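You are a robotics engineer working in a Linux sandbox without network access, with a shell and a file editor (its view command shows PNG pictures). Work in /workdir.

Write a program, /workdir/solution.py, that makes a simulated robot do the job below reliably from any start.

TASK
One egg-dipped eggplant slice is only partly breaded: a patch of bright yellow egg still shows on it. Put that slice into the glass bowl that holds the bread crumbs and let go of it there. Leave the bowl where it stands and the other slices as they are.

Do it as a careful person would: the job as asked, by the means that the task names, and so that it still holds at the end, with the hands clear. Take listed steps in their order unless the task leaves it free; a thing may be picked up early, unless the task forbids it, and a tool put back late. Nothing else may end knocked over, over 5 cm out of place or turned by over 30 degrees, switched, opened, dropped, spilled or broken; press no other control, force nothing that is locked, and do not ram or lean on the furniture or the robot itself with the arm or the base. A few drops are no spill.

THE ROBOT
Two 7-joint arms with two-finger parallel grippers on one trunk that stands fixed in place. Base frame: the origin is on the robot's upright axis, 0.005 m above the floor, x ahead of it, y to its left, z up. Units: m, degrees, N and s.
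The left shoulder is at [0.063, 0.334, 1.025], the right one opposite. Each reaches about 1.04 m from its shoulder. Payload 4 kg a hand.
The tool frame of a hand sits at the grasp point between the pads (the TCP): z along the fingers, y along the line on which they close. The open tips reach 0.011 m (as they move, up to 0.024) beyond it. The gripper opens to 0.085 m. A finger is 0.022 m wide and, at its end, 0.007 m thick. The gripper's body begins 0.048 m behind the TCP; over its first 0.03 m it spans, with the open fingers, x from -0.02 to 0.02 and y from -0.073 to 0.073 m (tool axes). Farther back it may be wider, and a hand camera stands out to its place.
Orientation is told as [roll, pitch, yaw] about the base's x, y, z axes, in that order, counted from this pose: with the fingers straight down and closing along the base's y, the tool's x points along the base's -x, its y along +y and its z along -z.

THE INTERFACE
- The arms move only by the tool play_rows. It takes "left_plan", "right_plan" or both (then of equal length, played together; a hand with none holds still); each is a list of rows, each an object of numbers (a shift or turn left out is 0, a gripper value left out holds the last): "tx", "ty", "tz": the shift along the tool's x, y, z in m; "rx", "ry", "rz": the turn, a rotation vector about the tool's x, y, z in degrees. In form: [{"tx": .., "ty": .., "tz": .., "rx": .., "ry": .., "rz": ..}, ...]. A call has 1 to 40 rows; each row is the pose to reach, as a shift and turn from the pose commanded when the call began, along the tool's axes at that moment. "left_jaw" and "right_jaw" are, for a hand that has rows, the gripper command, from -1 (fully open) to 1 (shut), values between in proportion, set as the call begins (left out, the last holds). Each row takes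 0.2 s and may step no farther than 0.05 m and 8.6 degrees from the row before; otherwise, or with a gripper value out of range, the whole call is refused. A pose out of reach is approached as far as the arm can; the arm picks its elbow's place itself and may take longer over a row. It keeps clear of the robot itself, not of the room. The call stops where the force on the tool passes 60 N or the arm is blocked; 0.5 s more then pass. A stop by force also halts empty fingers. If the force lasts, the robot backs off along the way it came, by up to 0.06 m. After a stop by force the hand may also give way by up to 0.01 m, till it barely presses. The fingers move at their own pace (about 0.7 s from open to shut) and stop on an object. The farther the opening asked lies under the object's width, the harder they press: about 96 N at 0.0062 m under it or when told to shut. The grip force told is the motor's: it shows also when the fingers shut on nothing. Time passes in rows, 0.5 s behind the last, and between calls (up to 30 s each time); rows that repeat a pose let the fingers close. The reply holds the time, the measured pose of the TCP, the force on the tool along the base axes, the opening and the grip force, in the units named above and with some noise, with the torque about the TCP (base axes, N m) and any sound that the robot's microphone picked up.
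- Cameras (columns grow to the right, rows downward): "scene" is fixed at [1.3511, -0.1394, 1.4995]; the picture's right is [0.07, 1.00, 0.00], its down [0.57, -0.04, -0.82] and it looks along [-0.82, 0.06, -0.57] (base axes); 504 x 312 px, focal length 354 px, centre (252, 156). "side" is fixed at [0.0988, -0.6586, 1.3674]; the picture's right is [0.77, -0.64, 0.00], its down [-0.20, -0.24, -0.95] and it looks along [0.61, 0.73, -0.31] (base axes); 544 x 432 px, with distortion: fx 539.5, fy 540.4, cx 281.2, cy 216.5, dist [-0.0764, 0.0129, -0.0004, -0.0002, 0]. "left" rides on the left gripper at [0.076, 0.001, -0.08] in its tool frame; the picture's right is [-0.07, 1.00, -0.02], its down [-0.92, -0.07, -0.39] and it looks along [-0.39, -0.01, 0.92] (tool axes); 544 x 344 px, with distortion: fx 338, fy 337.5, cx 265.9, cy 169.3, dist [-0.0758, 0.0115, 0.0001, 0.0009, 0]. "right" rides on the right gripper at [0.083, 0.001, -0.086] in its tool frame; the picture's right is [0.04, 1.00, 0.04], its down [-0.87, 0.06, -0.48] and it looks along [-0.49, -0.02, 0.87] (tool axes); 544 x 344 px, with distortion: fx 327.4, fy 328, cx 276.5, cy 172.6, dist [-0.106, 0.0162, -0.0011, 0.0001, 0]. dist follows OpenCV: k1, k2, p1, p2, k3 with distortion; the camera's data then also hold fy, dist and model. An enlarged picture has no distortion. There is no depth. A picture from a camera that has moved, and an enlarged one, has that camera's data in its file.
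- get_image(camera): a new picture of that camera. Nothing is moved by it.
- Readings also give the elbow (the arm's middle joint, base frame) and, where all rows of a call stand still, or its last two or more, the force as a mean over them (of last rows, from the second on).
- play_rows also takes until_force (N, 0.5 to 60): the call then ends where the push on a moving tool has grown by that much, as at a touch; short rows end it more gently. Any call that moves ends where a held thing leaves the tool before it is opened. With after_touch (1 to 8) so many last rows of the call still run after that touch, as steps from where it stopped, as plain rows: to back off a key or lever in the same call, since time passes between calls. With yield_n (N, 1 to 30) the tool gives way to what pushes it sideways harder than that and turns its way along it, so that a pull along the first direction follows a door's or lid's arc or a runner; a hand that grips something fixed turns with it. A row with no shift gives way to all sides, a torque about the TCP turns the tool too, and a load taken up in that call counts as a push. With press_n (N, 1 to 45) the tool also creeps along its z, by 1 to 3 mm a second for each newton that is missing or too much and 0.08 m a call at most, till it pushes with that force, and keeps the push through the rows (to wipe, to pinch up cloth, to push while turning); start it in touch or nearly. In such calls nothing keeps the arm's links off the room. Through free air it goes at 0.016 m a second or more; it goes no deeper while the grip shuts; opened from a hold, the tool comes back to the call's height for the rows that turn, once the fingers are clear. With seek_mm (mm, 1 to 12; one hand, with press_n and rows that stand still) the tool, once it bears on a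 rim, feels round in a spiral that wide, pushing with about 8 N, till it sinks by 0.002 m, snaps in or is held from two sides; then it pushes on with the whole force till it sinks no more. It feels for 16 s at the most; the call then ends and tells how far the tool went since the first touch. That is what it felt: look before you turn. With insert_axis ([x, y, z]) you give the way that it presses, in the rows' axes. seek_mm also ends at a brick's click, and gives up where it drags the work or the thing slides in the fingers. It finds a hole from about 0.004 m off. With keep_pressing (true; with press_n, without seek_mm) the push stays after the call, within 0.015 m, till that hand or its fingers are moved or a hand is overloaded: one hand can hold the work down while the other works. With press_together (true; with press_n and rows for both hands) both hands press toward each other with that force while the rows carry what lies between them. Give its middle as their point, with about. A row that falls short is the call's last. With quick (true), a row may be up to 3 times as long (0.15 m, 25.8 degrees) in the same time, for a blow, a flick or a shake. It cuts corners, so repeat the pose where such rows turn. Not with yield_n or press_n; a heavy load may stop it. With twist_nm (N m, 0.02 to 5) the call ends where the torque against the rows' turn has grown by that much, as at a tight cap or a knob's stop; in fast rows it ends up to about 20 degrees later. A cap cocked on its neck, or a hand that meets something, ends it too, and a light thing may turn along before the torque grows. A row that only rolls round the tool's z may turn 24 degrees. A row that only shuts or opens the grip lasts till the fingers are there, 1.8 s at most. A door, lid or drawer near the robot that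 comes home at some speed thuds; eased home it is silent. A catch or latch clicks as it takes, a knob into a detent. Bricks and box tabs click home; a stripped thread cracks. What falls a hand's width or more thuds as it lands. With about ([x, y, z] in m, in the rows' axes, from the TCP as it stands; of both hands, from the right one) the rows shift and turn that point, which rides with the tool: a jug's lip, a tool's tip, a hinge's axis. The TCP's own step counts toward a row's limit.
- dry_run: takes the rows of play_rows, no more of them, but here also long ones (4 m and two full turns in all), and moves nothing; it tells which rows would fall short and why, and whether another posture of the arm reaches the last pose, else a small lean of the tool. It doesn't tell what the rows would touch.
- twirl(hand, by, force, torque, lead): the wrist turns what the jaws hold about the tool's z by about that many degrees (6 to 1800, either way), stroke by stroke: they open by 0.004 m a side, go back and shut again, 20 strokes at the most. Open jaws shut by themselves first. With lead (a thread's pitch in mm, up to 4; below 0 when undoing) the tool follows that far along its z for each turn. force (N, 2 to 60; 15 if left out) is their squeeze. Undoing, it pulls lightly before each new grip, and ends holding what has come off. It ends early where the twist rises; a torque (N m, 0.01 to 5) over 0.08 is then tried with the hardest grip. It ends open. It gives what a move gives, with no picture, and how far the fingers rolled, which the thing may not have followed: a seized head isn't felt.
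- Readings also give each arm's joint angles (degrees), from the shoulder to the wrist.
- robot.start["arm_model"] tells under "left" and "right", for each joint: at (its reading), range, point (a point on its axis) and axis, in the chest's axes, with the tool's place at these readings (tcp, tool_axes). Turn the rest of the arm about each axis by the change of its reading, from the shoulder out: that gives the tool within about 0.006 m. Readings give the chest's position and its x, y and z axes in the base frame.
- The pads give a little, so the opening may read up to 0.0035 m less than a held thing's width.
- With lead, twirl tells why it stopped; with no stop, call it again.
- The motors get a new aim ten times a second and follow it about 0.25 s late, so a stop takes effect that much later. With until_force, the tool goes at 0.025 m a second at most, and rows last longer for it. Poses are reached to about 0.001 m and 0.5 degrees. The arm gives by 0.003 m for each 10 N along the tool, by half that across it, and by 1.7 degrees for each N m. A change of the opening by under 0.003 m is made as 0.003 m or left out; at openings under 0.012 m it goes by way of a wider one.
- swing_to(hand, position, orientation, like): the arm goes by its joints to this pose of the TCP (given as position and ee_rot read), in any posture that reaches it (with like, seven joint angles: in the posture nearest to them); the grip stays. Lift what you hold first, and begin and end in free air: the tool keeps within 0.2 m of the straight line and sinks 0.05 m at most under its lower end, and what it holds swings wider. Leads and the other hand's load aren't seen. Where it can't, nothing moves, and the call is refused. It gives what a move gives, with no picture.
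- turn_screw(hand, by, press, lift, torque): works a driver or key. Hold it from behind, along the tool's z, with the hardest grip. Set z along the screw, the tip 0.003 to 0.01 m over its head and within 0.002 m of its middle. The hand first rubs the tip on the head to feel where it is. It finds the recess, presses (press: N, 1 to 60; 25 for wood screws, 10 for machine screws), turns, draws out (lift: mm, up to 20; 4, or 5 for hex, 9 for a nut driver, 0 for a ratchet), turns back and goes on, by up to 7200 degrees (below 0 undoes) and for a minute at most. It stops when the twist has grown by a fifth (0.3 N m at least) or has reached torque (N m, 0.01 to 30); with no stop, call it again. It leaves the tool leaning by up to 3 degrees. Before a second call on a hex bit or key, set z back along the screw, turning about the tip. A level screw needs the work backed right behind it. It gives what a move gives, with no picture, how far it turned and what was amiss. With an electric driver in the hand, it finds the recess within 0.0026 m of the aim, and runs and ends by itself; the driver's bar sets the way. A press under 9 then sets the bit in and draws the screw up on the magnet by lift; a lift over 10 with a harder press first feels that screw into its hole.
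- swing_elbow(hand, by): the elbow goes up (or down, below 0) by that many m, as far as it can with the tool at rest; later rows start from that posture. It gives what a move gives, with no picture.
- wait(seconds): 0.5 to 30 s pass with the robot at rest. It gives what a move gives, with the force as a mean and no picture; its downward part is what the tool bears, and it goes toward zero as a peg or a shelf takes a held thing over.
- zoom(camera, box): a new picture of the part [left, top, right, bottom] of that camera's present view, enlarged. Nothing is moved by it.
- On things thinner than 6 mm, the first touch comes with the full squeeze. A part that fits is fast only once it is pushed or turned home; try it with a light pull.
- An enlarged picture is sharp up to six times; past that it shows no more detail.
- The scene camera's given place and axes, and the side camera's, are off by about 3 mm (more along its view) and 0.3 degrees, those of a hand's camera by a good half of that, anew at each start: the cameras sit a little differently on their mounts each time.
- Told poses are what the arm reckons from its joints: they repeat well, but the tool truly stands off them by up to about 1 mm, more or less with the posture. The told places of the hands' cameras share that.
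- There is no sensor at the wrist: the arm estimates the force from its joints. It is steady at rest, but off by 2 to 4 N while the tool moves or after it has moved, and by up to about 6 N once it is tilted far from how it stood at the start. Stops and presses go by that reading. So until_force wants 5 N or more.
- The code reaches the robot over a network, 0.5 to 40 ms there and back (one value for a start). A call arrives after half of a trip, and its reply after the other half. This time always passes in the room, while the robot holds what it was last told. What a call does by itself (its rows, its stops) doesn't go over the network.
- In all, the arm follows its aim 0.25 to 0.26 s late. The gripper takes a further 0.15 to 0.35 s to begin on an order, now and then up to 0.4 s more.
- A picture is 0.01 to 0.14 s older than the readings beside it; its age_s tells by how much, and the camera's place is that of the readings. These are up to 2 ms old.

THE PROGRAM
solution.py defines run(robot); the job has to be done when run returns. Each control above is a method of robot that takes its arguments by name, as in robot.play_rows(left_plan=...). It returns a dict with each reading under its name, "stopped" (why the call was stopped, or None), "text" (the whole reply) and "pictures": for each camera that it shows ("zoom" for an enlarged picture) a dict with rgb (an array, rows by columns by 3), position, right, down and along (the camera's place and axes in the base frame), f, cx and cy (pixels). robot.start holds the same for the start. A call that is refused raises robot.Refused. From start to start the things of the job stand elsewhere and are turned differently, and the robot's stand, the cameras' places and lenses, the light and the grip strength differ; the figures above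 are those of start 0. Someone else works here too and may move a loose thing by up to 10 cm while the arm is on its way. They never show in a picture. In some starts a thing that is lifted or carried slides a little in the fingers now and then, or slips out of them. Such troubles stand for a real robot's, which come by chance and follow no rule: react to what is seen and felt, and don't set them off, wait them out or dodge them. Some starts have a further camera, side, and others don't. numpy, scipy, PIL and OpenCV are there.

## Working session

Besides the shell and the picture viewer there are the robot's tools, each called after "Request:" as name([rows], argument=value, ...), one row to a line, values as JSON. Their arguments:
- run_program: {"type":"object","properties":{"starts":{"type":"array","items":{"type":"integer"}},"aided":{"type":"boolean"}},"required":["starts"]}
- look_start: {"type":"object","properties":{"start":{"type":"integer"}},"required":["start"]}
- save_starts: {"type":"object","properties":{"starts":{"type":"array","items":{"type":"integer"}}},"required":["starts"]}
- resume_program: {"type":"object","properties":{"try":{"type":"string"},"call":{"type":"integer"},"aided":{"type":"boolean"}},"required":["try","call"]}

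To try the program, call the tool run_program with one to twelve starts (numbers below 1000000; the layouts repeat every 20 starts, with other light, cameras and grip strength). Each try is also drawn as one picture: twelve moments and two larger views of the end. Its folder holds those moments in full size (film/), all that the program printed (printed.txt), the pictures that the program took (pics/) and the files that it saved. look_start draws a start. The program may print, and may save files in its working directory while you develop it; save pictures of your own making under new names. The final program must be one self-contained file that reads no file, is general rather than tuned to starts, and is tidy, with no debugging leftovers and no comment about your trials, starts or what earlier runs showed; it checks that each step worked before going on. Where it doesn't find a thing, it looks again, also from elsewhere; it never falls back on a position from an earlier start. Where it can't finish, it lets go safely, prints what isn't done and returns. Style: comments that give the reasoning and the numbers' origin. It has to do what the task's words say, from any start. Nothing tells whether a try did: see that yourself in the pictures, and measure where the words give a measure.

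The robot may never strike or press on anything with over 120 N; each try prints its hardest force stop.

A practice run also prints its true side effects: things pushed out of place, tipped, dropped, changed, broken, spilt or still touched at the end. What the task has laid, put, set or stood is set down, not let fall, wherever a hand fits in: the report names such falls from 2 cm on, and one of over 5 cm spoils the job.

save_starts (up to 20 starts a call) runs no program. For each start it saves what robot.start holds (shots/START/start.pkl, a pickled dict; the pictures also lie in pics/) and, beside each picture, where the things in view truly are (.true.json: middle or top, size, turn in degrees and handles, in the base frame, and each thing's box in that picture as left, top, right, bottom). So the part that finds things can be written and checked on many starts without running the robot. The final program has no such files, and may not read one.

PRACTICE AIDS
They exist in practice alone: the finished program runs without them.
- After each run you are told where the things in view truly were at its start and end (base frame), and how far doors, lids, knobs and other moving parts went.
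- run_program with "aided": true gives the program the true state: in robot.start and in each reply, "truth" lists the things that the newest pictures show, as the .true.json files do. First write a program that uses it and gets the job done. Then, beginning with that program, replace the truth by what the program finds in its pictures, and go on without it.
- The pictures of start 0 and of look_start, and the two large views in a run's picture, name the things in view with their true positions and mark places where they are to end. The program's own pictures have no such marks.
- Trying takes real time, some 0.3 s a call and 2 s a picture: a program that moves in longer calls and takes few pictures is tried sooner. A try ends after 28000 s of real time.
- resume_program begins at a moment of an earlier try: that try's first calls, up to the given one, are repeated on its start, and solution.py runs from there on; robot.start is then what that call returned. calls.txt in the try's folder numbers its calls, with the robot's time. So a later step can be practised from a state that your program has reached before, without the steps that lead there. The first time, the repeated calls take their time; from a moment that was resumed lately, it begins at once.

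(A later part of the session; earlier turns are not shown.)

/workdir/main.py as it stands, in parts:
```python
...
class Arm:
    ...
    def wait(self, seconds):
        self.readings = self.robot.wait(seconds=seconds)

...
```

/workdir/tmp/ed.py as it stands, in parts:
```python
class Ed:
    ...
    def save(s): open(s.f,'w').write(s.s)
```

```bash
cd /workdir && cat p2.py
```

```text
# ---------------------------------------------------------------- the arms

class Setback(Exception):
    """A step didn't work; the job begins again with a fresh look."""


class Unfinished(Exception):
    """The job can't be done."""


@dataclass
class Pose:
    place: np.ndarray
    axes: np.ndarray

    def shifted(self, by):
        return Pose(self.place + by, self.axes)

    def carry(self, points):
        """Points given in the tool's axes, in the base frame."""
        return self.place + points @ self.axes.T


class Arm:
    def __init__(self, robot, name):
        self.robot, self.name = robot, name
        self.side = 1 if name == "left" else -1
        self.readings = robot.start
        self.commanded = self.pose
        self.opening = FULL_OPEN

        model = robot.start["arm_model"][name]
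        shoulder, elbow, wrist = np.array(model["point"])[1::2]
        self.shoulder = robot.start["chest position"] + shoulder @ np.array(robot.start["chest axes"])
        self.hand_length = np.linalg.norm(model["tcp"] - wrist)
        # 98.7 % of the full stretch leaves the elbow bent by about 18 degrees.
        self.stretch = 0.987 * (np.linalg.norm(elbow - shoulder) + np.linalg.norm(wrist - elbow))

        camera = robot.start["pictures"].get(name) or robot.get_image(camera=name)["pictures"][name]
        self.lens = (camera["position"] - self.pose.place) @ self.pose.axes
        self.sight = camera["along"] @ self.pose.axes

    def reading(self, what):
        return self.readings[f"{self.name}_{what}"]

    @property
    def pose(self):
        turn = Rotation.from_euler("xyz", self.reading("ee_rot"), degrees=True)
        return Pose(np.array(self.reading("position")), turn.as_matrix() @ FINGERS_DOWN)

    def holding(self):
        """Empty fingers read about 0.1 and up to 0.5. The softest slice gives about 1,
        with dips, so a low reading is taken again."""
        forces = [self.reading("finger_force")]
        while len(forces) < 4 and max(forces) < 0.75:
            self.wait(0.5)
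            forces.append(self.reading("finger_force"))
        return max(forces) >= 0.75 or np.mean(forces) > 0.35

    def reaches(self, pose):
        wrist = pose.place - self.hand_length * pose.axes[:, 2]
        return np.linalg.norm(wrist - self.shoulder) < self.stretch

    def note(self, reply, goal):
        """Rows count from the commanded pose, which stays with the tool where a move ends short."""
        self.readings = reply
        there = not reply["stopped"] and np.linalg.norm(self.pose.place - goal.place) < 0.004
        self.commanded = goal if there else self.pose

    def move(self, goal, speed=0.15, until_force=None):
        """Go straight to a pose, and tell whether the tool got there unstopped."""
        start = self.commanded
        shift = (goal.place - start.place) @ start.axes
        turn = Rotation.from_matrix(start.axes.T @ goal.axes).as_rotvec(degrees=True)
        # Rows last 0.2 s. Eased in and out, the longest is 1.5 times the mean.
        count = np.ceil(max(np.linalg.norm(shift) / (0.2 * speed), np.linalg.norm(turn) / 4))
        along = np.linspace(0, 1, int(np.clip(count, 1, 39)) + 1)[1:]
        rows = [dict(zip(("tx", "ty", "tz", "rx", "ry", "rz"), (share * np.r_[shift, turn]).tolist()))
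                for share in [*(along ** 2 * (3 - 2 * along)), 1.0]]
        guard = {"until_force": until_force} if until_force else {}
        self.note(self.robot.play_rows(**{f"{self.name}_plan": rows}, **guard), goal)
        return not self.readings["stopped"] and np.linalg.norm(self.pose.place - goal.place) < 0.008

    def swing(self, goal):
        """Go by the joints, into the posture with the elbow up and the rolling joints near their middles."""
        bearing = -self.side * azimuth_of(goal.place - self.shoulder)
        turn = Rotation.from_matrix(goal.axes @ FINGERS_DOWN).as_euler("xyz", degrees=True)
        self.note(self.robot.swing_to(hand=self.name, position=goal.place.tolist(), orientation=turn.tolist(),
                                      like=[float(bearing), 15, 0, 75, 0, 45, 0]), goal)

    def set_opening(self, width):
        self.opening = min(width, FULL_OPEN)
        reply = self.robot.play_rows(**{f"{self.name}_plan": [{}] * 3,
                                        f"{self.name}_jaw": float(1 - 2 * self.opening / FULL_OPEN)})
        self.note(reply, self.commanded)
        if reply["stopped"]:    # cut short, so the fingers may still be moving
            self.wait(0.8)

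    def jaws_settle(self):
        """On a soft thing the jaws may hunt for a few seconds. Tells whether they come to rest
        where asked: if they stick narrower than that, they can spring open later."""
        widths = [self.reading("grip_width")]
        for _ in range(7):
            self.wait(0.5)
            widths.append(self.reading("grip_width"))
            if len(widths) >= 3 and np.ptp(widths[-3:]) < 0.001:
                return -0.0009 < widths[-1] - self.opening < 0.003
        return False

    def wait(self, seconds):
        self.readings = self.robot.wait(seconds=seconds)

    def look(self):
        view = View(self.robot.get_image(camera=self.name)["pictures"][self.name])
        for box in hand_boxes(self.reading("grip_width")):
            corners = np.stack(np.meshgrid(*box), -1).reshape(-1, 3)
            if corners[:, 2].min() > -0.05:    # the rest lies behind the picture's lower edge
                view.hide(self.pose.carry(corners))
        return view

    def viewpoint(self, eye, target):
        """The pose that has this hand's camera at `eye`, looking at `target`."""
        axes = attitude(0, 45)
        aim, _ = Rotation.align_vectors([unit(target - eye)], [axes @ self.sight])
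        axes = aim.as_matrix() @ axes
        return Pose(eye - axes @ self.lens, axes)

    def rest_pose(self):
        """Ahead of its own shoulder, short of the worktop and out of the other arm's way."""
        return Pose(self.shoulder + (0.48, 0.06 * self.side, 0.2), attitude(0, 45))


# ---------------------------------------------------------------- planning

LEAST_LEAN = 28        # with less, the hand gains no room in the bowl
MOST_LEAN = 62         # from 67 on, the housing under the hand is as low as the fingertips
# The slice gives about a millimetre for each 0.2 to 1 N. It hangs safely from 0.005 of squash on;
# from 0.009 on, the jaws' overshoot may crush it.
SQUASH = 0.0068
TIP_CLEARANCE = 0.0015
HELD_OPENING = 0.065       # the usual slice's, for planning the room in the bowl
RELEASE_OPENING = 0.079    # frees the slice by 3 mm a side, with the finger links still narrow
GLASS_MARGIN = 0.005
CARRY_HEIGHT = RIM_HEIGHT + 0.016    # of the fingertips over the crumbs; low, in case the slice slips


@dataclass
class Grasp:
    azimuth: float
    lean: float
    width: float
    pose: Pose          # with the slice squeezed
    slant: float = 0    # how far the hand draws back as it rises, to get out from under the bowl's rim

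    @property
    def back(self):
        return -self.slant * heading(self.azimuth)

    @property
    def corner(self):
        return tip_corner(self.width - SQUASH)


def tips_at(point, axes, corner):
    return Pose(point - axes @ corner, axes)


def grasp_of(disc, azimuth, lean):
    across = disc.outline @ heading(azimuth + 90)
    width = np.ptp(across)
    # A leaning pad meets the slice's edge with a triangle, about 0.006 high at the edge's
    # middle. That has to be centred on the slice's weight, or the slice swings in the grip.
    slope = np.tan(np.radians(lean))
    local = ((across.max() + across.min()) / 2 * heading(azimuth + 90)
             + 0.003 * (slope - 1 / slope) * heading(azimuth)
             + (TIP_CLEARANCE - SLICE_THICKNESS) * UP)
    pose = tips_at(disc.middle + disc.axes @ local, disc.axes @ attitude(azimuth, lean),
                   tip_corner(width - SQUASH))
    return Grasp(azimuth, lean, width, pose)


def bowl_pose(arm, bowl, beyond, height, least_lean):
    """The steepest pose in reach with the fingertips that far beyond the bowl's middle
    and that high over the crumbs: (pose, lean), or None."""
    azimuth = azimuth_of(bowl.middle - arm.shoulder)
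    point = bowl.middle + beyond * heading(azimuth) + height * UP
    for lean in range(least_lean, MOST_LEAN + 1):
        pose = tips_at(point, attitude(azimuth, lean), tip_corner(HELD_OPENING))
        if arm.reaches(pose):
            return pose, lean
    return None


@dataclass
class Release:
    beyond: float
    height: float
    lean: float
    pose: Pose


def plan_release(arm, bowl):
    """The lowest pose in the bowl at which the hand clears the glass, shut or open; or None."""
    hand = np.concatenate([hand_points(RELEASE_OPENING), hand_points(HELD_OPENING)])
    for height in np.arange(0.001, 0.04, 0.002):
        options = []
        # Going past the middle takes the hand off the near rim; the heap leaves the slice 0.018.
        for beyond in (0.0, 0.004, 0.008, 0.012):
            found = bowl_pose(arm, bowl, beyond, height, LEAST_LEAN)
            if found:
                options.append((bowl.gap(found[0].carry(hand)), Release(beyond, height, found[1], found[0])))
        if options:
            gap, release = max(options, key=lambda option: min(option[0], 1.5 * GLASS_MARGIN))
            if gap >= GLASS_MARGIN:
                return release
    return None


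def plan_grasp(arm, disc, bowl, blocked):
    """This arm's best grasp, with the set-down in mind: (cost, grasp), or None.

    `blocked` lists (middle, azimuth) of grasps at which the fingers didn't get down.
    """
    release = plan_release(arm, bowl)
    over = release and bowl_pose(arm, bowl, release.beyond, CARRY_HEIGHT, 42)
    if not over:
        return None
    hand = hand_points(FULL_OPEN)
    lift = max(bowl.middle[2] + CARRY_HEIGHT + SLICE_THICKNESS - disc.middle[2], 0.04) * UP
    options = []
    for azimuth, slant in product(range(-75, 76, 3), (0, 0.5, 1)):
        # Beginning at the lean needed over the bowl, the slice is carried level.
        grasps = (replace(grasp_of(disc, azimuth, lean), slant=slant) for lean in range(over[1], MOST_LEAN + 1))
        grasp = next((one for one in grasps if arm.reaches(one.pose.shifted(lift))), None)
        if grasp is None or grasp.width > FULL_OPEN - 0.005:
            continue
        empty = grasp.pose.carry(hand)
        laden = np.concatenate([empty, disc.edge])
        gap = min(bowl.gap(empty),
                  *(bowl.gap(laden + rise * (UP + grasp.back)) for rise in np.arange(0.016, 0.08, 0.008)))
        if gap < 0.002:
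            continue
        # In mm of fall. Width counts most: off its narrow way the oval turns in the grip.
        cost = (1000 * (release.height + 3 * grasp.width + 2 * max(0, 0.01 - gap)) + 8 * slant
                + 0.2 * (grasp.lean - release.lean) + 0.1 * grasp.lean
                + sum(max(0, 30 - abs(azimuth - tried)) for middle, tried in blocked
                      if level_distance(middle, disc.middle) < 0.02))
        options.append((cost, grasp))
    return min(options, key=lambda option: option[0], default=None)


# ---------------------------------------------------------------- the job

ATTEMPTS = 7
MOVED = 0.11           # someone may shift a thing by up to 0.1
TOUCH = 7              # the force reading is off by up to 4 while the tool moves


class Job:
    def __init__(self, robot):
        self.arms = [Arm(robot, "left"), Arm(robot, "right")]
        self.arm = None          # the one at work
        self.bowl = None
        self.grasp = None
        self.taken_from = None   # the pose at which the slice in the hand was gripped
        self.lifted = False      # till then, the slice can't be in the bowl
        self.narrowest = None    # the slice's width before any grip has dented it
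        self.blocked = []

    def do(self):
        self.turn_cameras_up()
        for attempt in range(ATTEMPTS):
            disc = self.survey(may_slope=attempt > 0)    # till something goes wrong, the slice lies flat
            if self.bowl.holds(disc.middle):
                return
            try:
                self.set_down(self.pick_up(disc))
            except Setback as setback:
                print(f"Looking again: {setback}.")
            arm = self.arm
            self.withdraw()
            done = self.lifted and self.slice_in_bowl(arm)
            arm.move(arm.rest_pose())
            if done:
                return
            arm.swing(arm.rest_pose())    # over many straight moves the joints drift toward their limits
        raise Unfinished(f"{ATTEMPTS} attempts failed")

    def turn_cameras_up(self):
        for arm in self.arms:    # apart first, as the cameras swing wide
            arm.move(replace(arm.rest_pose().shifted((-0.1, 0, 0)), axes=arm.commanded.axes))
        for arm in self.arms:
            arm.swing(arm.rest_pose())
            if arm.reading("grip_width") < FULL_OPEN - 0.002:
                arm.set_opening(FULL_OPEN)

    def survey(self, may_slope):
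        """Find the bowl and the slice with both hand cameras, from one station after another."""
        # The stations cover the band of the worktop that a leaning hand reaches.
        stations = [(0.84, 0), (0.84, -0.17), (0.84, 0.17), (0.74, -0.06), (0.94, 0.06)]
        views, bowl = [], None
        for x, y in stations:
            target = np.array([x, y, WORKTOP])
            # The arm that moves outward goes first, so the hands stay apart.
            for arm in sorted(self.arms, key=lambda arm: arm.side * (arm.pose.place[1] - y)):
                arm.move(arm.viewpoint(target + (-0.11, 0.15 * arm.side, 0.41), target))
            views += [arm.look() for arm in self.arms]
            bowl = bowl or self.known_bowl(views[-2:]) or locate_bowl(views, target, 0.45)
            if not bowl:
                continue
            self.bowl = bowl
            disc = locate_slice(views, target, 0.45, bowl, may_slope)
            if self.lifted and not disc:    # a slice that slipped may have landed on the rim
                disc = locate_slice(views, bowl.middle + RIM_HEIGHT * UP, RIM_RADIUS, bowl)
            if disc and (self.lifted or not bowl.holds(disc.middle)):
                return disc
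        raise Unfinished(f"the {'partly breaded slice' if bowl else 'bowl of crumbs'} wasn't found")

    def known_bowl(self, views):
        """The slice may cover the crumbs by now, so the bowl is followed by its rim.
        No other bowl can have come as near to where it stood."""
        if self.bowl is None:
            return None
        middle, strength = rim_near(views, self.bowl.middle, MOVED)
        return Bowl(middle) if strength > PLAIN_RIM else None

    def slice_in_bowl(self, arm):
        """Look from nearly straight above: seen aslant, a slice on the rim also covers the crumbs."""
        eye = self.bowl.middle + 0.26 * UP - 0.06 * heading(azimuth_of(self.bowl.middle - arm.shoulder))
        arm.move(arm.viewpoint(eye, self.bowl.middle))
        view = arm.look()
        self.bowl = self.known_bowl([view]) or self.bowl
        return egg_on_crumbs(view, self.bowl)

    def pick_up(self, disc):
        """Grip and lift the slice. Gives its edge in the tool's axes."""
        plans = [(plan_grasp(arm, disc, self.bowl, self.blocked), arm) for arm in self.arms]
        plans = [(*plan, arm) for plan, arm in plans if plan]
        if not plans:
            raise Unfinished("no arm can both take the slice where it lies and reach into the bowl")
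        _, self.grasp, self.arm = min(plans, key=lambda plan: plan[0])
        for arm in self.arms:
            if arm is not self.arm:
                arm.move(arm.rest_pose())

        self.narrowest = self.narrowest or np.ptp(disc.outline @ SPOKES.T, axis=0).min()
        seen, view = self.line_up(disc)
        felt = self.straddle(seen, view)
        self.grip()
        if not self.lifted:    # the same cameras gave both heights, so the touch corrects the bowl's too
            self.bowl = Bowl(self.bowl.middle + (felt.middle - seen.middle) * UP)
        self.taken_from, self.lifted = self.arm.commanded, True

        grasp = self.grasp
        tips = self.taken_from.carry(grasp.corner)
        tips += max(0.02, self.bowl.middle[2] + CARRY_HEIGHT - tips[2]) * (UP + grasp.back)
        self.carry_to(tips_at(tips, attitude(grasp.azimuth, grasp.lean), grasp.corner), 0.06)
        return (felt.edge - grasp.pose.place) @ grasp.pose.axes

    def line_up(self, disc):
        """Look at the slice from close by, and follow it if it was moved meanwhile."""
        for _ in range(4):
            # From 0.07 short of the slice, all of it shows beyond the fingers.
            self.arm.move(self.grasp.pose.shifted(0.07 * (UP - heading(self.grasp.azimuth))))
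            view = self.arm.look()
            # The size is kept from the far views, where the camera's own error counts less.
            seen = [one.resized(disc.radius) for one in slices_in(view, disc.middle, MOVED, disc.axes)]
            plan = seen and plan_grasp(self.arm, seen[0], self.bowl, self.blocked)
            if not plan:
                break
            moved = level_distance(seen[0].middle, disc.middle)
            disc, self.grasp = seen[0], plan[1]
            if moved < 0.015:
                return disc, view
        raise Setback("the slice isn't where it was")

    def straddle(self, disc, view):
        """Bring the open fingers down on both sides of the slice. Gives it at the height found by touch."""
        arm, grasp = self.arm, self.grasp
        normal, ahead = disc.axes[:, 2], disc.axes @ heading(grasp.azimuth)
        # The cameras' height may be 0.01 off, so stop well over the slice for a last look.
        over = grasp.pose.shifted(0.018 * (normal + grasp.back))
        if not arm.move(over, 0.08):
            self.blocked.append((disc.middle, grasp.azimuth))
            raise Setback("the hand didn't get to the slice")
        front = disc.middle + 0.015 * ahead    # the part that is still in the picture
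        twin, fit = match(view, arm.look(), front, disc.axes, 0.018, 0.02)
        if fit < 0.3 or abs((twin - front) @ over.axes[:, 1]) > 0.003 or abs((twin - front) @ ahead) > 0.01:
            raise Setback("the slice isn't between the fingers")

        expected = disc.middle - SLICE_THICKNESS * normal
        for _ in range(2):    # a stop that comes too high may be the force reading's error
            arm.move(over.shifted(-0.046 * normal), 0.013, until_force=TOUCH)
            error = (arm.pose.carry(tip_corner(FULL_OPEN)) - expected) @ normal
            if error < 0.006:
                break
        else:
            # A finger may stand on something. Within the cameras' error, only the grip can tell.
            self.blocked.append((disc.middle, grasp.azimuth))
            if error > 0.014:
                raise Setback("the fingers met something before they were down")
        if disc.middle[2] > self.bowl.middle[2] + RIM_HEIGHT:
            error = max(error, -0.005)    # beside a slice on the rim there is nothing to touch

        if disc.axes is LEVEL:
            disc = replace(disc, middle=view.at_height(disc.middle, disc.middle[2] + error))
        else:
            disc = replace(disc, middle=disc.middle + error * normal)
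        grasp.pose = grasp_of(disc, grasp.azimuth, grasp.lean).pose
        arm.move(grasp.pose, 0.03)
        return disc

    def grip(self):
        """Shut in one go, as the jaws overshoot most in small steps."""
        arm = self.arm
        for tried in range(3):
            if tried:
                arm.set_opening(FULL_OPEN)
            arm.set_opening(max(self.grasp.width, self.narrowest) - SQUASH)
            if arm.jaws_settle():
                break
        if not arm.holding():
            raise Setback("the fingers got no hold on the slice")

    def carry_to(self, pose, speed, until_force=None):
        for _ in range(4):    # in so light a grip, a call may stop though the slice is still there
            arrived = self.arm.move(pose, speed, until_force)
            if not self.arm.holding():
                raise Setback("the slice slipped out of the fingers")
            if arrived:
                return
            if "force" in (self.arm.readings["stopped"] or ""):
                break
        raise Setback("the arm was stopped with the slice")

    def set_down(self, edge):
        arm = self.arm
        release = self.centre_over_bowl(edge)
        # The hand steepens on the first stretch, which adds to the force reading's error.
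        self.carry_to(release.pose.shifted(0.018 * UP), 0.06, until_force=2 * TOUCH)
        arm.move(release.pose, 0.015, until_force=TOUCH)
        if arm.pose.place[2] - release.pose.place[2] > 0.008:
            arm.move(release.pose, 0.015, until_force=TOUCH)
        self.taken_from = None
        arm.set_opening(max(RELEASE_OPENING, self.grasp.width + 0.004))

    def centre_over_bowl(self, edge):
        """Carry the slice over the bowl, and check by the rim that the bowl is still there."""
        arm = self.arm
        for _ in range(4):
            release = plan_release(arm, self.bowl)
            over = release and bowl_pose(arm, self.bowl, release.beyond, CARRY_HEIGHT, self.grasp.lean)
            if not over:
                break
            self.carry_to(over[0], 0.12)
            view = arm.look()
            view.hide(arm.pose.carry(edge))
            _, here = rim_near([view], self.bowl.middle, 0.006)
            middle, best = rim_near([view], self.bowl.middle, MOVED)
            if best < PLAIN_RIM:
                break
            if here > 0.85 * best:
                return release
            self.bowl = Bowl(middle)
        raise Setback("the bowl isn't where it was")

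    def withdraw(self):
        """Lay back a slice that is still in the hand, and take the hand up and out."""
        arm = self.arm
        if arm is None:
            return
        if self.taken_from is not None and arm.holding():
            height = self.bowl.middle[2] + CARRY_HEIGHT + 0.03
            arm.move(arm.commanded.shifted((height - arm.commanded.place[2]) * UP), 0.06)
            arm.move(self.taken_from.shifted((height - self.taken_from.place[2]) * (UP + self.grasp.back)), 0.12)
            arm.move(self.taken_from, 0.03, until_force=TOUCH)
        self.taken_from = None
        if arm.opening < RELEASE_OPENING:
            arm.set_opening(max(RELEASE_OPENING, arm.opening + 0.011))
        if self.grasp.slant and level_distance(arm.pose.place, self.grasp.pose.place) < 0.03:
            back = self.grasp.back
        else:    # drawing back a little on the way up keeps the pose in reach
            back = -0.25 * heading(azimuth_of(arm.commanded.place - arm.shoulder))
        arm.move(arm.commanded.shifted(0.07 * (UP + back)), 0.06)
        arm.move(arm.commanded.shifted(0.1 * UP + 0.08 * unit(back)))
        arm.set_opening(FULL_OPEN)
        self.arm = None


def run(robot):
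    job = Job(robot)
    try:
        job.do()
        print("Done: the partly breaded slice lies in the bowl of crumbs.")
    except (Unfinished, robot.Refused) as reason:
        print(f"Not done: the slice wasn't seen in the bowl of crumbs; {reason}.")
        try:
            job.withdraw()
        except robot.Refused as refusal:
            print(f"The hand couldn't be withdrawn: {refusal}.")
```

Request:
run_program(starts=[30000,31001,32002,33003,34004,35005,36006,37007,38008,39009,40010,41011])

```text
start 30000: the program ran to its end; ended at 68 s after 30 calls; force stops 0; side effects: none; picture: runs/029_start30000/film.png
truly, at the start (base frame, m): egg-dipped eggplant slice middle [0.89, -0.026, 0.921], turned 62.0 degrees; crumb bowl top [0.835, -0.204, 0.9], turned 2.0 degrees
truly, at the end (base frame, m): egg-dipped eggplant slice middle [0.848, -0.199, 0.921], turned 91.0 degrees; crumb bowl top [0.835, -0.204, 0.9], turned 2.0 degrees; raw eggplant slice middle [0.852, -0.497, 0.931], turned 93.0 degrees; raw eggplant slice middle [0.856, -0.495, 0.919], turned 43.0 degrees
truly, parts that move: far cart drawer slides from 0 (shut) to 280 (open) mm: 0 at the start, 0 to 0 on the way, 0 at the end; foil seal turns from 0 (shut) to 150 (open) degrees: 12 at the start, 12 to 12 on the way, 12 at the end
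Done: the partly breaded slice lies in the bowl of crumbs.

start 31001: the program ran to its end; ended at 68 s after 30 calls; force stops 0; side effects: none; picture: runs/029_start31001/film.png
truly, at the start (base frame, m): egg-dipped eggplant slice middle [0.856, -0.056, 0.931], turned 62.0 degrees; crumb bowl top [0.814, -0.23, 0.911], turned 176.0 degrees
truly, at the end (base frame, m): egg-dipped eggplant slice middle [0.824, -0.227, 0.932], turned 91.0 degrees; crumb bowl top [0.814, -0.23, 0.911], turned 176.0 degrees; glass crumb bowl middle [0.814, -0.23, 0.941], turned 176.0 degrees; raw eggplant slice middle [0.847, -0.525, 0.942], turned 95.0 degrees; raw eggplant slice middle [0.851, -0.522, 0.93], turned 45.0 degrees
truly, parts that move: far cart drawer slides from 0 (shut) to 280 (open) mm: 0 at the start, 0 to 0 on the way, 0 at the end; foil seal turns from 0 (shut) to 150 (open) degrees: 12 at the start, 12 to 12 on the way, 12 at the end
Done: the partly breaded slice lies in the bowl of crumbs.

start 32002: the program ran to its end; ended at 73 s after 38 calls; force stops 0; side effects: none; picture: runs/029_start32002/film.png
truly, at the start (base frame, m): egg-dipped eggplant slice middle [0.871, -0.059, 0.916], turned 62.0 degrees; crumb bowl top [0.84, -0.227, 0.895], turned -1.0 degrees
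truly, at the end (base frame, m): egg-dipped eggplant slice middle [0.852, -0.225, 0.916], turned 91.0 degrees; crumb bowl top [0.84, -0.227, 0.895], turned -1.0 degrees; raw eggplant slice middle [0.849, -0.522, 0.926], turned 93.0 degrees
truly, parts that move: far cart drawer slides from 0 (shut) to 280 (open) mm: 0 at the start, 0 to 0 on the way, 0 at the end
Done: the partly breaded slice lies in the bowl of crumbs.

start 33003: the program ran to its end; ended at 76 s after 32 calls; force stops 0; side effects: none; picture: runs/029_start33003/film.png
truly, at the start (base frame, m): egg-dipped eggplant slice middle [0.894, -0.028, 0.932], turned 66.0 degrees; crumb bowl top [0.856, -0.195, 0.911], turned 172.0 degrees
truly, at the end (base frame, m): egg-dipped eggplant slice middle [0.874, -0.194, 0.933], turned 89.0 degrees; crumb bowl top [0.856, -0.196, 0.911], turned 172.0 degrees; raw eggplant slice middle [0.873, -0.489, 0.942], turned 94.0 degrees
truly, parts that move: far cart drawer slides from 0 (shut) to 280 (open) mm: 0 at the start, 0 to 0 on the way, 0 at the end; foil seal turns from 0 (shut) to 150 (open) degrees: 12 at the start, 12 to 12 on the way, 12 at the end
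Done: the partly breaded slice lies in the bowl of crumbs.

start 34004: the program ran to its end; ended at 67 s after 30 calls; force stops 0; side effects: none; picture: runs/029_start34004/film.png
truly, at the start (base frame, m): egg-dipped eggplant slice middle [0.896, 0.06, 0.929], turned 66.0 degrees; crumb bowl top [0.859, -0.16, 0.909], turned -178.0 degrees
truly, at the end (base frame, m): egg-dipped eggplant slice middle [0.871, -0.156, 0.93], turned 91.0 degrees; crumb bowl top [0.859, -0.16, 0.909], turned -178.0 degrees
truly, parts that move: far cart drawer slides from 0 (shut) to 280 (open) mm: 0 at the start, 0 to 0 on the way, 0 at the end; egg carton lid turns from 0 (shut) to 150 (open) degrees: -0 at the start, -0 to -0 on the way, -0 at the end
Done: the partly breaded slice lies in the bowl of crumbs.

start 35005: the program ran to its end; ended at 71 s after 31 calls; force stops 0; side effects: none; picture: runs/029_start35005/film.png
truly, at the start (base frame, m): egg-dipped eggplant slice middle [0.841, 0.116, 0.925], turned 75.0 degrees; crumb bowl top [0.83, -0.062, 0.904], turned 178.0 degrees
truly, at the end (base frame, m): egg-dipped eggplant slice middle [0.844, -0.068, 0.926], turned 70.0 degrees; crumb bowl top [0.83, -0.062, 0.904], turned 178.0 degrees; breaded eggplant slice middle [0.805, 0.415, 0.91], turned 3.0 degrees; breaded eggplant slice middle [0.815, 0.518, 0.909], turned 3.0 degrees
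truly, parts that move: far cart drawer slides from 0 (shut) to 280 (open) mm: 0 at the start, 0 to 0 on the way, 0 at the end; foil seal turns from 0 (shut) to 150 (open) degrees: 12 at the start, 12 to 12 on the way, 12 at the end
Done: the partly breaded slice lies in the bowl of crumbs.

start 36006: the program ran to its end; ended at 67 s after 30 calls; force stops 0; side effects: none; picture: runs/029_start36006/film.png
truly, at the start (base frame, m): egg-dipped eggplant slice middle [0.861, 0.066, 0.923], turned 70.0 degrees; crumb bowl top [0.842, -0.135, 0.903], turned -93.0 degrees
truly, at the end (base frame, m): egg-dipped eggplant slice middle [0.858, -0.132, 0.924], turned 94.0 degrees; crumb bowl top [0.844, -0.135, 0.903], turned -94.0 degrees; breaded eggplant slice middle [0.835, 0.351, 0.908], turned 1.0 degrees
truly, parts that move: far cart drawer slides from 0 (shut) to 280 (open) mm: 0 at the start, 0 to 0 on the way, 0 at the end; egg carton lid turns from 0 (shut) to 150 (open) degrees: -0 at the start, -0 to -0 on the way, -0 at the end
Done: the partly breaded slice lies in the bowl of crumbs.

start 37007: the program ran to its end; ended at 67 s after 30 calls; force stops 0; side effects: none; picture: runs/029_start37007/film.png
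truly, at the start (base frame, m): egg-dipped eggplant slice middle [0.887, 0.205, 0.926], turned 76.0 degrees; crumb bowl top [0.89, 0.051, 0.906], turned -174.0 degrees
truly, at the end (base frame, m): egg-dipped eggplant slice middle [0.902, 0.045, 0.927], turned 73.0 degrees; crumb bowl top [0.89, 0.051, 0.906], turned -174.0 degrees; breaded eggplant slice middle [0.827, 0.485, 0.911], turned 6.0 degrees
truly, parts that move: far cart drawer slides from 0 (shut) to 280 (open) mm: 0 at the start, 0 to 0 on the way, 0 at the end; egg carton lid turns from 0 (shut) to 150 (open) degrees: -0 at the start, -0 to -0 on the way, -0 at the end
Done: the partly breaded slice lies in the bowl of crumbs.

start 38008: the program ran to its end; ended at 73 s after 33 calls; force stops 0; side effects: none; picture: runs/029_start38008/film.png
truly, at the start (base frame, m): egg-dipped eggplant slice middle [0.829, 0.142, 0.929], turned 76.0 degrees; crumb bowl top [0.807, -0.02, 0.909], turned -85.0 degrees
truly, at the end (base frame, m): egg-dipped eggplant slice middle [0.824, -0.026, 0.93], turned 68.0 degrees; crumb bowl top [0.808, -0.02, 0.909], turned -85.0 degrees; breaded eggplant slice middle [0.782, 0.428, 0.914], turned 17.0 degrees; breaded eggplant slice middle [0.769, 0.521, 0.913], turned 17.0 degrees
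truly, parts that move: far cart drawer slides from 0 (shut) to 280 (open) mm: 0 at the start, 0 to 0 on the way, 0 at the end; foil seal turns from 0 (shut) to 150 (open) degrees: 12 at the start, 12 to 12 on the way, 12 at the end
Done: the partly breaded slice lies in the bowl of crumbs.

start 39009: the program ran to its end; ended at 68 s after 31 calls; force stops 0; side effects: none; picture: runs/029_start39009/film.png
truly, at the start (base frame, m): egg-dipped eggplant slice middle [0.842, 0.053, 0.933], turned 66.0 degrees; crumb bowl top [0.808, -0.097, 0.913], turned -91.0 degrees
truly, at the end (base frame, m): egg-dipped eggplant slice middle [0.82, -0.103, 0.934], turned 66.0 degrees; crumb bowl top [0.808, -0.097, 0.913], turned -91.0 degrees; raw eggplant slice middle [0.839, -0.41, 0.944], turned 96.0 degrees; raw eggplant slice middle [0.843, -0.407, 0.932], turned 46.0 degrees; raw eggplant slice middle [0.842, -0.409, 0.92], turned -4.0 degrees; breaded eggplant slice middle [0.839, 0.344, 0.918], turned -4.0 degrees; white slice plate middle [0.841, -0.409, 0.918], turned -4.0 degrees; breaded eggplant slice middle [0.86, 0.443, 0.917], turned -4.0 degrees
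truly, parts that move: far cart drawer slides from 0 (shut) to 280 (open) mm: 0 at the start, 0 to 0 on the way, 0 at the end; foil seal turns from 0 (shut) to 150 (open) degrees: 12 at the start, 12 to 12 on the way, 12 at the end
Done: the partly breaded slice lies in the bowl of crumbs.

start 40010: the program ran to its end; ended at 73 s after 36 calls; force stops 0; side effects: none; picture: runs/029_start40010/film.png
truly, at the start (base frame, m): egg-dipped eggplant slice middle [0.837, -0.005, 0.922], turned 61.0 degrees; crumb bowl top [0.804, -0.187, 0.901], turned 3.0 degrees
truly, at the end (base frame, m): egg-dipped eggplant slice middle [0.815, -0.184, 0.923], turned 92.0 degrees; crumb bowl top [0.804, -0.187, 0.901], turned 3.0 degrees; raw eggplant slice middle [0.829, -0.482, 0.933], turned 95.0 degrees; raw eggplant slice middle [0.833, -0.479, 0.921], turned 45.0 degrees; raw eggplant slice middle [0.831, -0.481, 0.909], turned -5.0 degrees; white slice plate middle [0.83, -0.481, 0.906], turned -5.0 degrees; glass crumb bowl middle [0.804, -0.187, 0.932], turned 3.0 degrees; breaded eggplant slice middle [0.838, 0.276, 0.907], turned -5.0 degrees
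truly, parts that move: far cart drawer slides from 0 (shut) to 280 (open) mm: 0 at the start, 0 to 0 on the way, 0 at the end
Looking again: the slice slipped out of the fingers.
Done: the partly breaded slice lies in the bowl of crumbs.

start 41011: the program ran to its end; ended at 71 s after 30 calls; force stops 0; side effects: none; picture: runs/029_start41011/film.png
truly, at the start (base frame, m): egg-dipped eggplant slice middle [0.872, 0.173, 0.932], turned 75.0 degrees; crumb bowl top [0.861, -0.052, 0.912], turned 106.0 degrees
truly, at the end (base frame, m): egg-dipped eggplant slice middle [0.872, -0.056, 0.933], turned 65.0 degrees; crumb bowl top [0.861, -0.052, 0.912], turned 106.0 degrees; breaded eggplant slice middle [0.822, 0.456, 0.917], turned 5.0 degrees
truly, parts that move: far cart drawer slides from 0 (shut) to 280 (open) mm: 52.5 at the start, 52.5 to 52.5 on the way, 52.5 at the end
Done: the partly breaded slice lies in the bowl of crumbs.
```

```bash
cd /workdir && cat runs/029_start40010/calls.txt | cut -c1-260 | tail -22; ls runs/029_start40010 runs/029_start40010/pics
```

```text
15 42.4 s play_rows
16 45.0 s play_rows
17 46.3 s wait
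18 47.3 s wait
19 48.3 s wait
20 50.2 s play_rows
21 52.7 s play_rows
22 52.7 s get_image
23 55.8 s play_rows
24 56.8 s wait
25 57.8 s wait
26 58.8 s wait
27 59.8 s wait
28 60.8 s wait
29 61.8 s wait
30 63.3 s play_rows
31 65.4 s play_rows
32 67.1 s play_rows
33 68.4 s play_rows
34 69.9 s play_rows
35 69.9 s get_image
36 72.8 s play_rows
runs/029_start40010:
calls.txt
film
film.png
pics
printed.txt
solution.py

runs/029_start40010/pics:
000_left.json
000_left.png
000_right.json
000_right.png
000_scene.json
000_scene.png
000_side.json
000_side.png
011_left.json
011_left.png
012_right.json
012_right.png
016_right.json
016_right.png
018_right.json
018_right.png
030_right.json
030_right.png
046_right.json
046_right.png
```

View /workdir/runs/029_start40010/film.png

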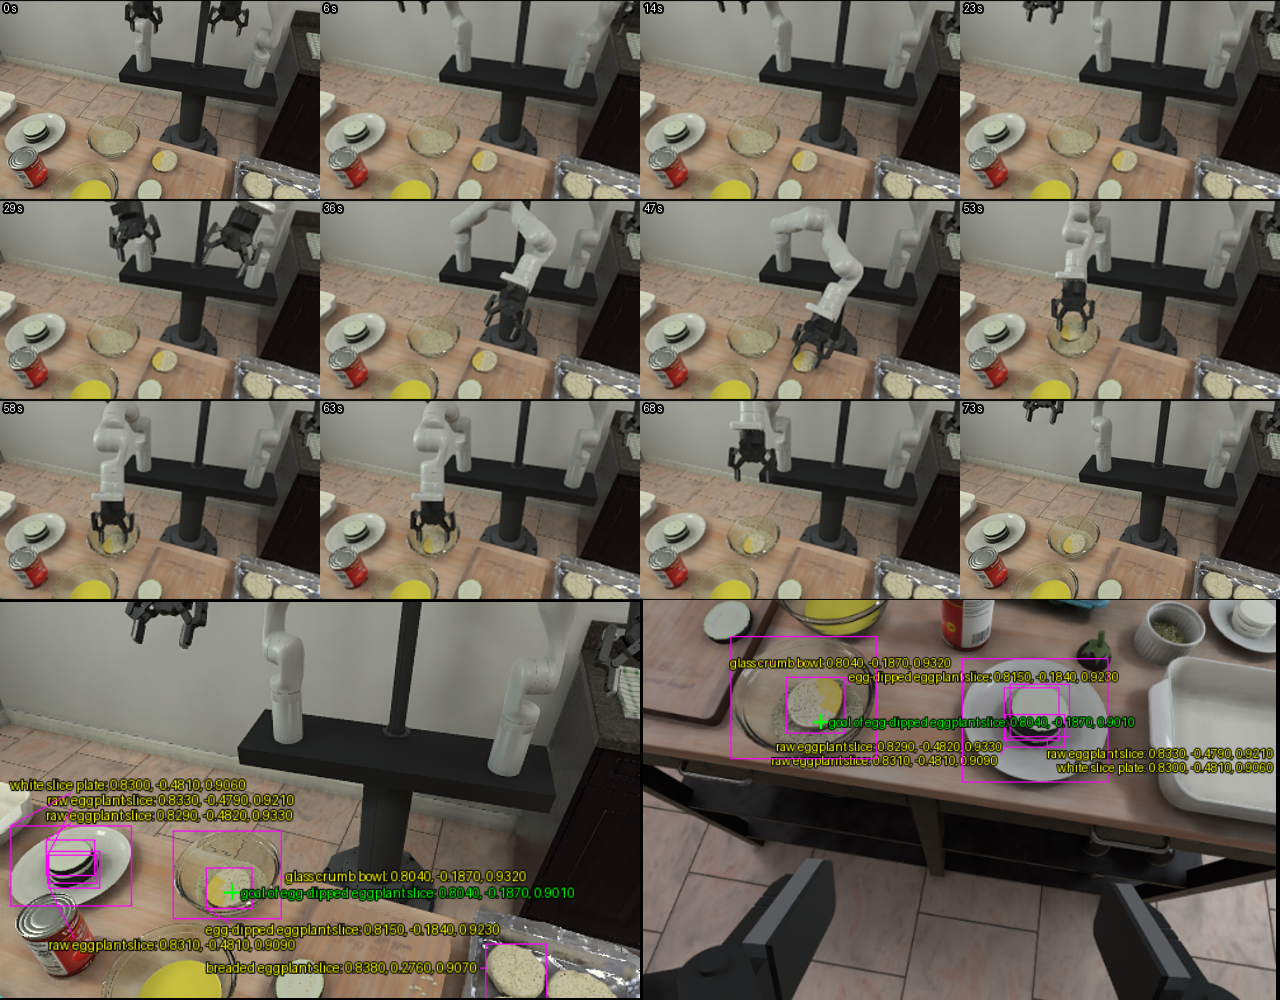

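```bash
cd /workdir && cat > solution.py <<'EOF'
def run(robot):
    r = robot.start
    print("stopped:", r["stopped"], "| pos", r["right_position"], "w", r["right_grip_width"], "f", r["right_finger_force"], "F", r["right_force"])
    print(r["text"][:400])
    robot.get_image(camera="right")
    for _ in range(6):
        r = robot.wait(seconds=0.5)
        print("w", r["right_grip_width"], "f", r["right_finger_force"])
    robot.zoom(camera="scene", box=[120, 150, 240, 260])
EOF
```

```text
(no output)
```

Request:
resume_program(try="029_start40010", call=23)

```text
start 40010: the program ran to its end; ended at 62 s after 8 calls; force stops 0; side effects: the hand isn't clear of dipped slice; picture: runs/030_start40010/film.png
truly, at the start (base frame, m): egg-dipped eggplant slice middle [0.837, -0.005, 0.922], turned 61.0 degrees; crumb bowl top [0.804, -0.187, 0.901], turned 3.0 degrees
truly, at the end (base frame, m): egg-dipped eggplant slice middle [0.815, -0.184, 0.923], turned 92.0 degrees; crumb bowl top [0.804, -0.187, 0.901], turned 3.0 degrees; glass crumb bowl middle [0.804, -0.187, 0.932], turned 3.0 degrees; glass egg bowl middle [1.005, -0.179, 0.932], turned -5.0 degrees; raw eggplant slice middle [0.948, -0.021, 0.921], turned -1.0 degrees; can of tomatoes middle [0.981, -0.374, 0.951], turned -166.0 degrees; garlic powder jar middle [1.093, -0.1, 0.963], turned -1.0 degrees; far cart drawer middle [0.923, 0.003, 0.76], slid to 0.0 (shut 0.0, open 0.28); raw eggplant slice middle [0.833, -0.479, 0.921], turned 45.0 degrees; wooden cutting board middle [1.007, 0.041, 0.906], turned -9.0 degrees; raw eggplant slice middle [0.829, -0.482, 0.933], turned 95.0 degrees; raw eggplant slice middle [0.831, -0.481, 0.909], turned -5.0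 degrees; white slice plate middle [0.83, -0.481, 0.906], turned -5.0 degrees; dinner fork middle [1.153, -0.384, 0.974], turned 44.0 degrees; eggplant stem end middle [0.961, -0.575, 0.921], turned 35.0 degrees; egg carton lid middle [1.142, -0.462, 0.959], turned to -0.0 degrees (shut 0.0, open 150.0)
truly, parts that move: far cart drawer slides from 0 (shut) to 280 (open) mm: 0 at the start, 0 to 0 on the way, 0 at the end; egg carton lid turns from 0 (shut) to 150 (open) degrees: -0 at the start, -0 to -0 on the way, -0 at the end
stopped: stopped in row 6 (right hand): the held thing left the tool; the commanded pose is now the measured one | pos [0.817, -0.1842, 0.9551] w 0.0655 f 0.1 F [1.3, -1.2, 0.8]
time: 55.8
left_position: [0.5424, 0.394, 1.225]
left_ee_rot: [-0.1, 45.0, 179.8]
left_force: [1.2, 0.4, -1.3]
left_torque: [0.03, -0.19, 0.54]
left_grip_width: 0.0851
left_finger_force: 0.1
left_joint angles: [-14.2, -5.8, -0.2, 95.8, -13.8, 46.8, 19.7]
left_elbow: [0.017, 0.3252, 1.4429]
right_position: [0.817, -0.1842, 0.9551]
right_ee_rot: [-0.1, 28.1, -168.7]
right_force: [1.3, -1.2, 0.8]
rig
w 0.0655 f 0.1
w 0.0655 f 0.1
w 0.0655 f 0.2
w 0.0655 f 0.0
w 0.0655 f 0.0
w 0.0655 f 0.1
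```

```bash
cd /workdir && sh mk.sh && cp main.py solution.py && cmp solution.py runs/029_start40010/solution.py && echo "same as the file of run 029"; ls runs/030_start40010/pics; cat dbg.py | head -60; cat mk.sh
python3 - <<'EOF'
import glob
from PIL import Image
a=[ '/workdir/runs/029_start40010/pics/030_right.png']+sorted(f for f in glob.glob('/workdir/runs/030_start40010/pics/*.png') if not f.split('/')[-1].startswith('000'))[-2:]
print(a)
ims=[Image.open(f).convert('RGB') for f in a]
ims=[i.resize((int(i.width*344/i.height),344)) for i in ims]
W=sum(i.width for i in ims); m=Image.new('RGB',(W,344)); x=0
for i in ims: m.paste(i,(x,0)); x+=i.width
m.save('/workdir/tmp/slip40010.png')
EOF
```

```text
same as the file of run 029
033_right.json
033_right.png
041_zoom.json
041_zoom.png


# ---- development logging (not part of the final file)
_run = run


def run(robot):
    import pickle, sys, time, traceback
    log = [("start", {}, robot.start, [])]
    lines = []

    class Proxy:
        start = robot.start
        Refused = robot.Refused

        def __getattr__(self, name):
            def call(**kw):
                where, f = [], sys._getframe(1)
                while f and f.f_code.co_name != "run":
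                    where.append(f.f_code.co_name); f = f.f_back
                where = where[::-1][1:]
                try:
                    r = getattr(robot, name)(**kw)
                except robot.Refused as e:
                    lines.append(f"{len(log)} {'/'.join(where)} REFUSED {e}")
                    raise
                log.append((name, kw, r, where))
                h = kw.get("hand") or kw.get("camera") or ("left" if "left_plan" in kw else "right")
                if "time" in r and h in ("left", "right"):
                    lines.append(f"{len(log)-1} t={r['time']:.1f} {'/'.join(where)} {h} p={np.round(r[h+'_position'],4).tolist()} e={r[h+'_ee_rot']} F={r[h+'_force']} w={r[h+'_grip_width']} g={r[h+'_finger_force']} {(r['stopped'] or '')[:90]}")
                else:
                    lines.append(f"{len(log)-1} {'/'.join(where)} {name} {h}")
                return r
            return call
    t0 = time.process_time()
    try:
        _run(Proxy())
    except Exception:
        print(traceback.format_exc()[-900:])
    print("cpu %.0f" % (time.process_time() - t0))
    open("trace.txt", "w").write("\n".join(lines) + "\n")
    pickle.dump(log, open("log.pkl", "wb"))
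cd /workdir && cat p1.py p2.py > main.py && cat main.py dbg.py > solution.py && python3 -c "import solution"
['/workdir/runs/029_start40010/pics/030_right.png', '/workdir/runs/030_start40010/pics/033_right.png', '/workdir/runs/030_start40010/pics/041_zoom.png']
```

View /workdir/tmp/slip40010.png

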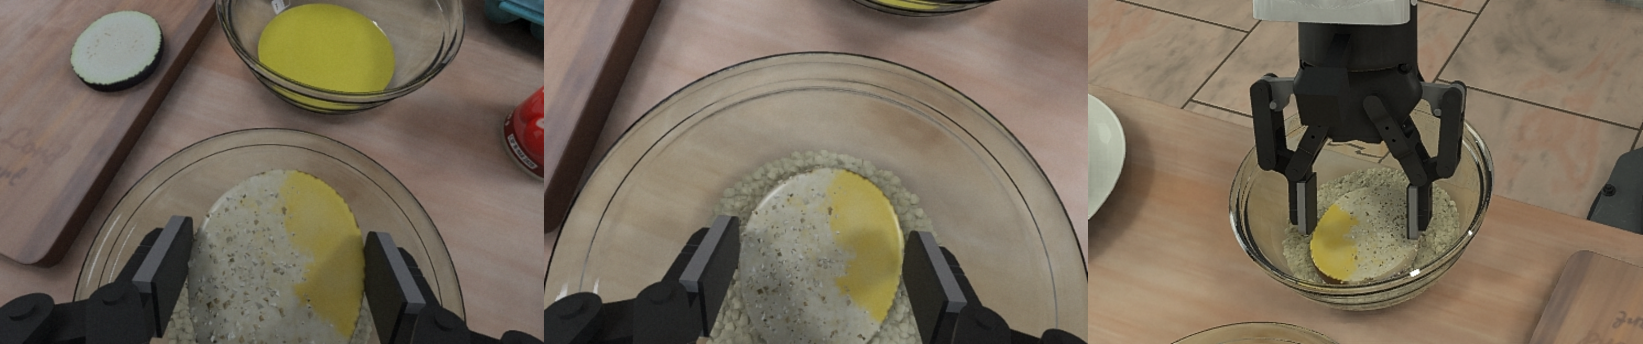

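```bash
cd /workdir && python3 - <<'EOF'
s=open('p2.py').read()
old='''        where asked: if they stick narrower than that, they can spring open later."""'''
new='''        where asked, as only then is the squeeze the planned one."""'''
assert s.count(old)==1
open('p2.py','w').write(s.replace(old,new))
EOF
sh mk.sh && cp main.py solution.py && (python3 -m pyflakes solution.py 2>&1 | head)
python3 - <<'EOF'
import ast,re
src=open('/workdir/solution.py').read()
t=ast.parse(src)
names=set()
for n in ast.walk(t):
    if isinstance(n,(ast.FunctionDef,ast.ClassDef)): names.add(n.name)
    if isinstance(n,(ast.Import,ast.ImportFrom)): names|={a.asname or a.name for a in n.names}
for n in t.body:
    if isinstance(n,ast.Assign): names|={x.id for x in n.targets if isinstance(x,ast.Name)}
print("used once only:",[k for k in names if len(re.findall(r'\b'+re.escape(k)+r'\b',src))<2])
EOF
grep -n -i -E "truth|pickle|open\(|trial|debug|print\(" solution.py
```

```text
python3.13: No module named pyflakes
used once only: []
727:                print(f"Looking again: {setback}.")
942:        print("Done: the partly breaded slice lies in the bowl of crumbs.")
944:        print(f"Not done: the slice wasn't seen in the bowl of crumbs; {reason}.")
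948:            print(f"The hand couldn't be withdrawn: {refusal}.")
```

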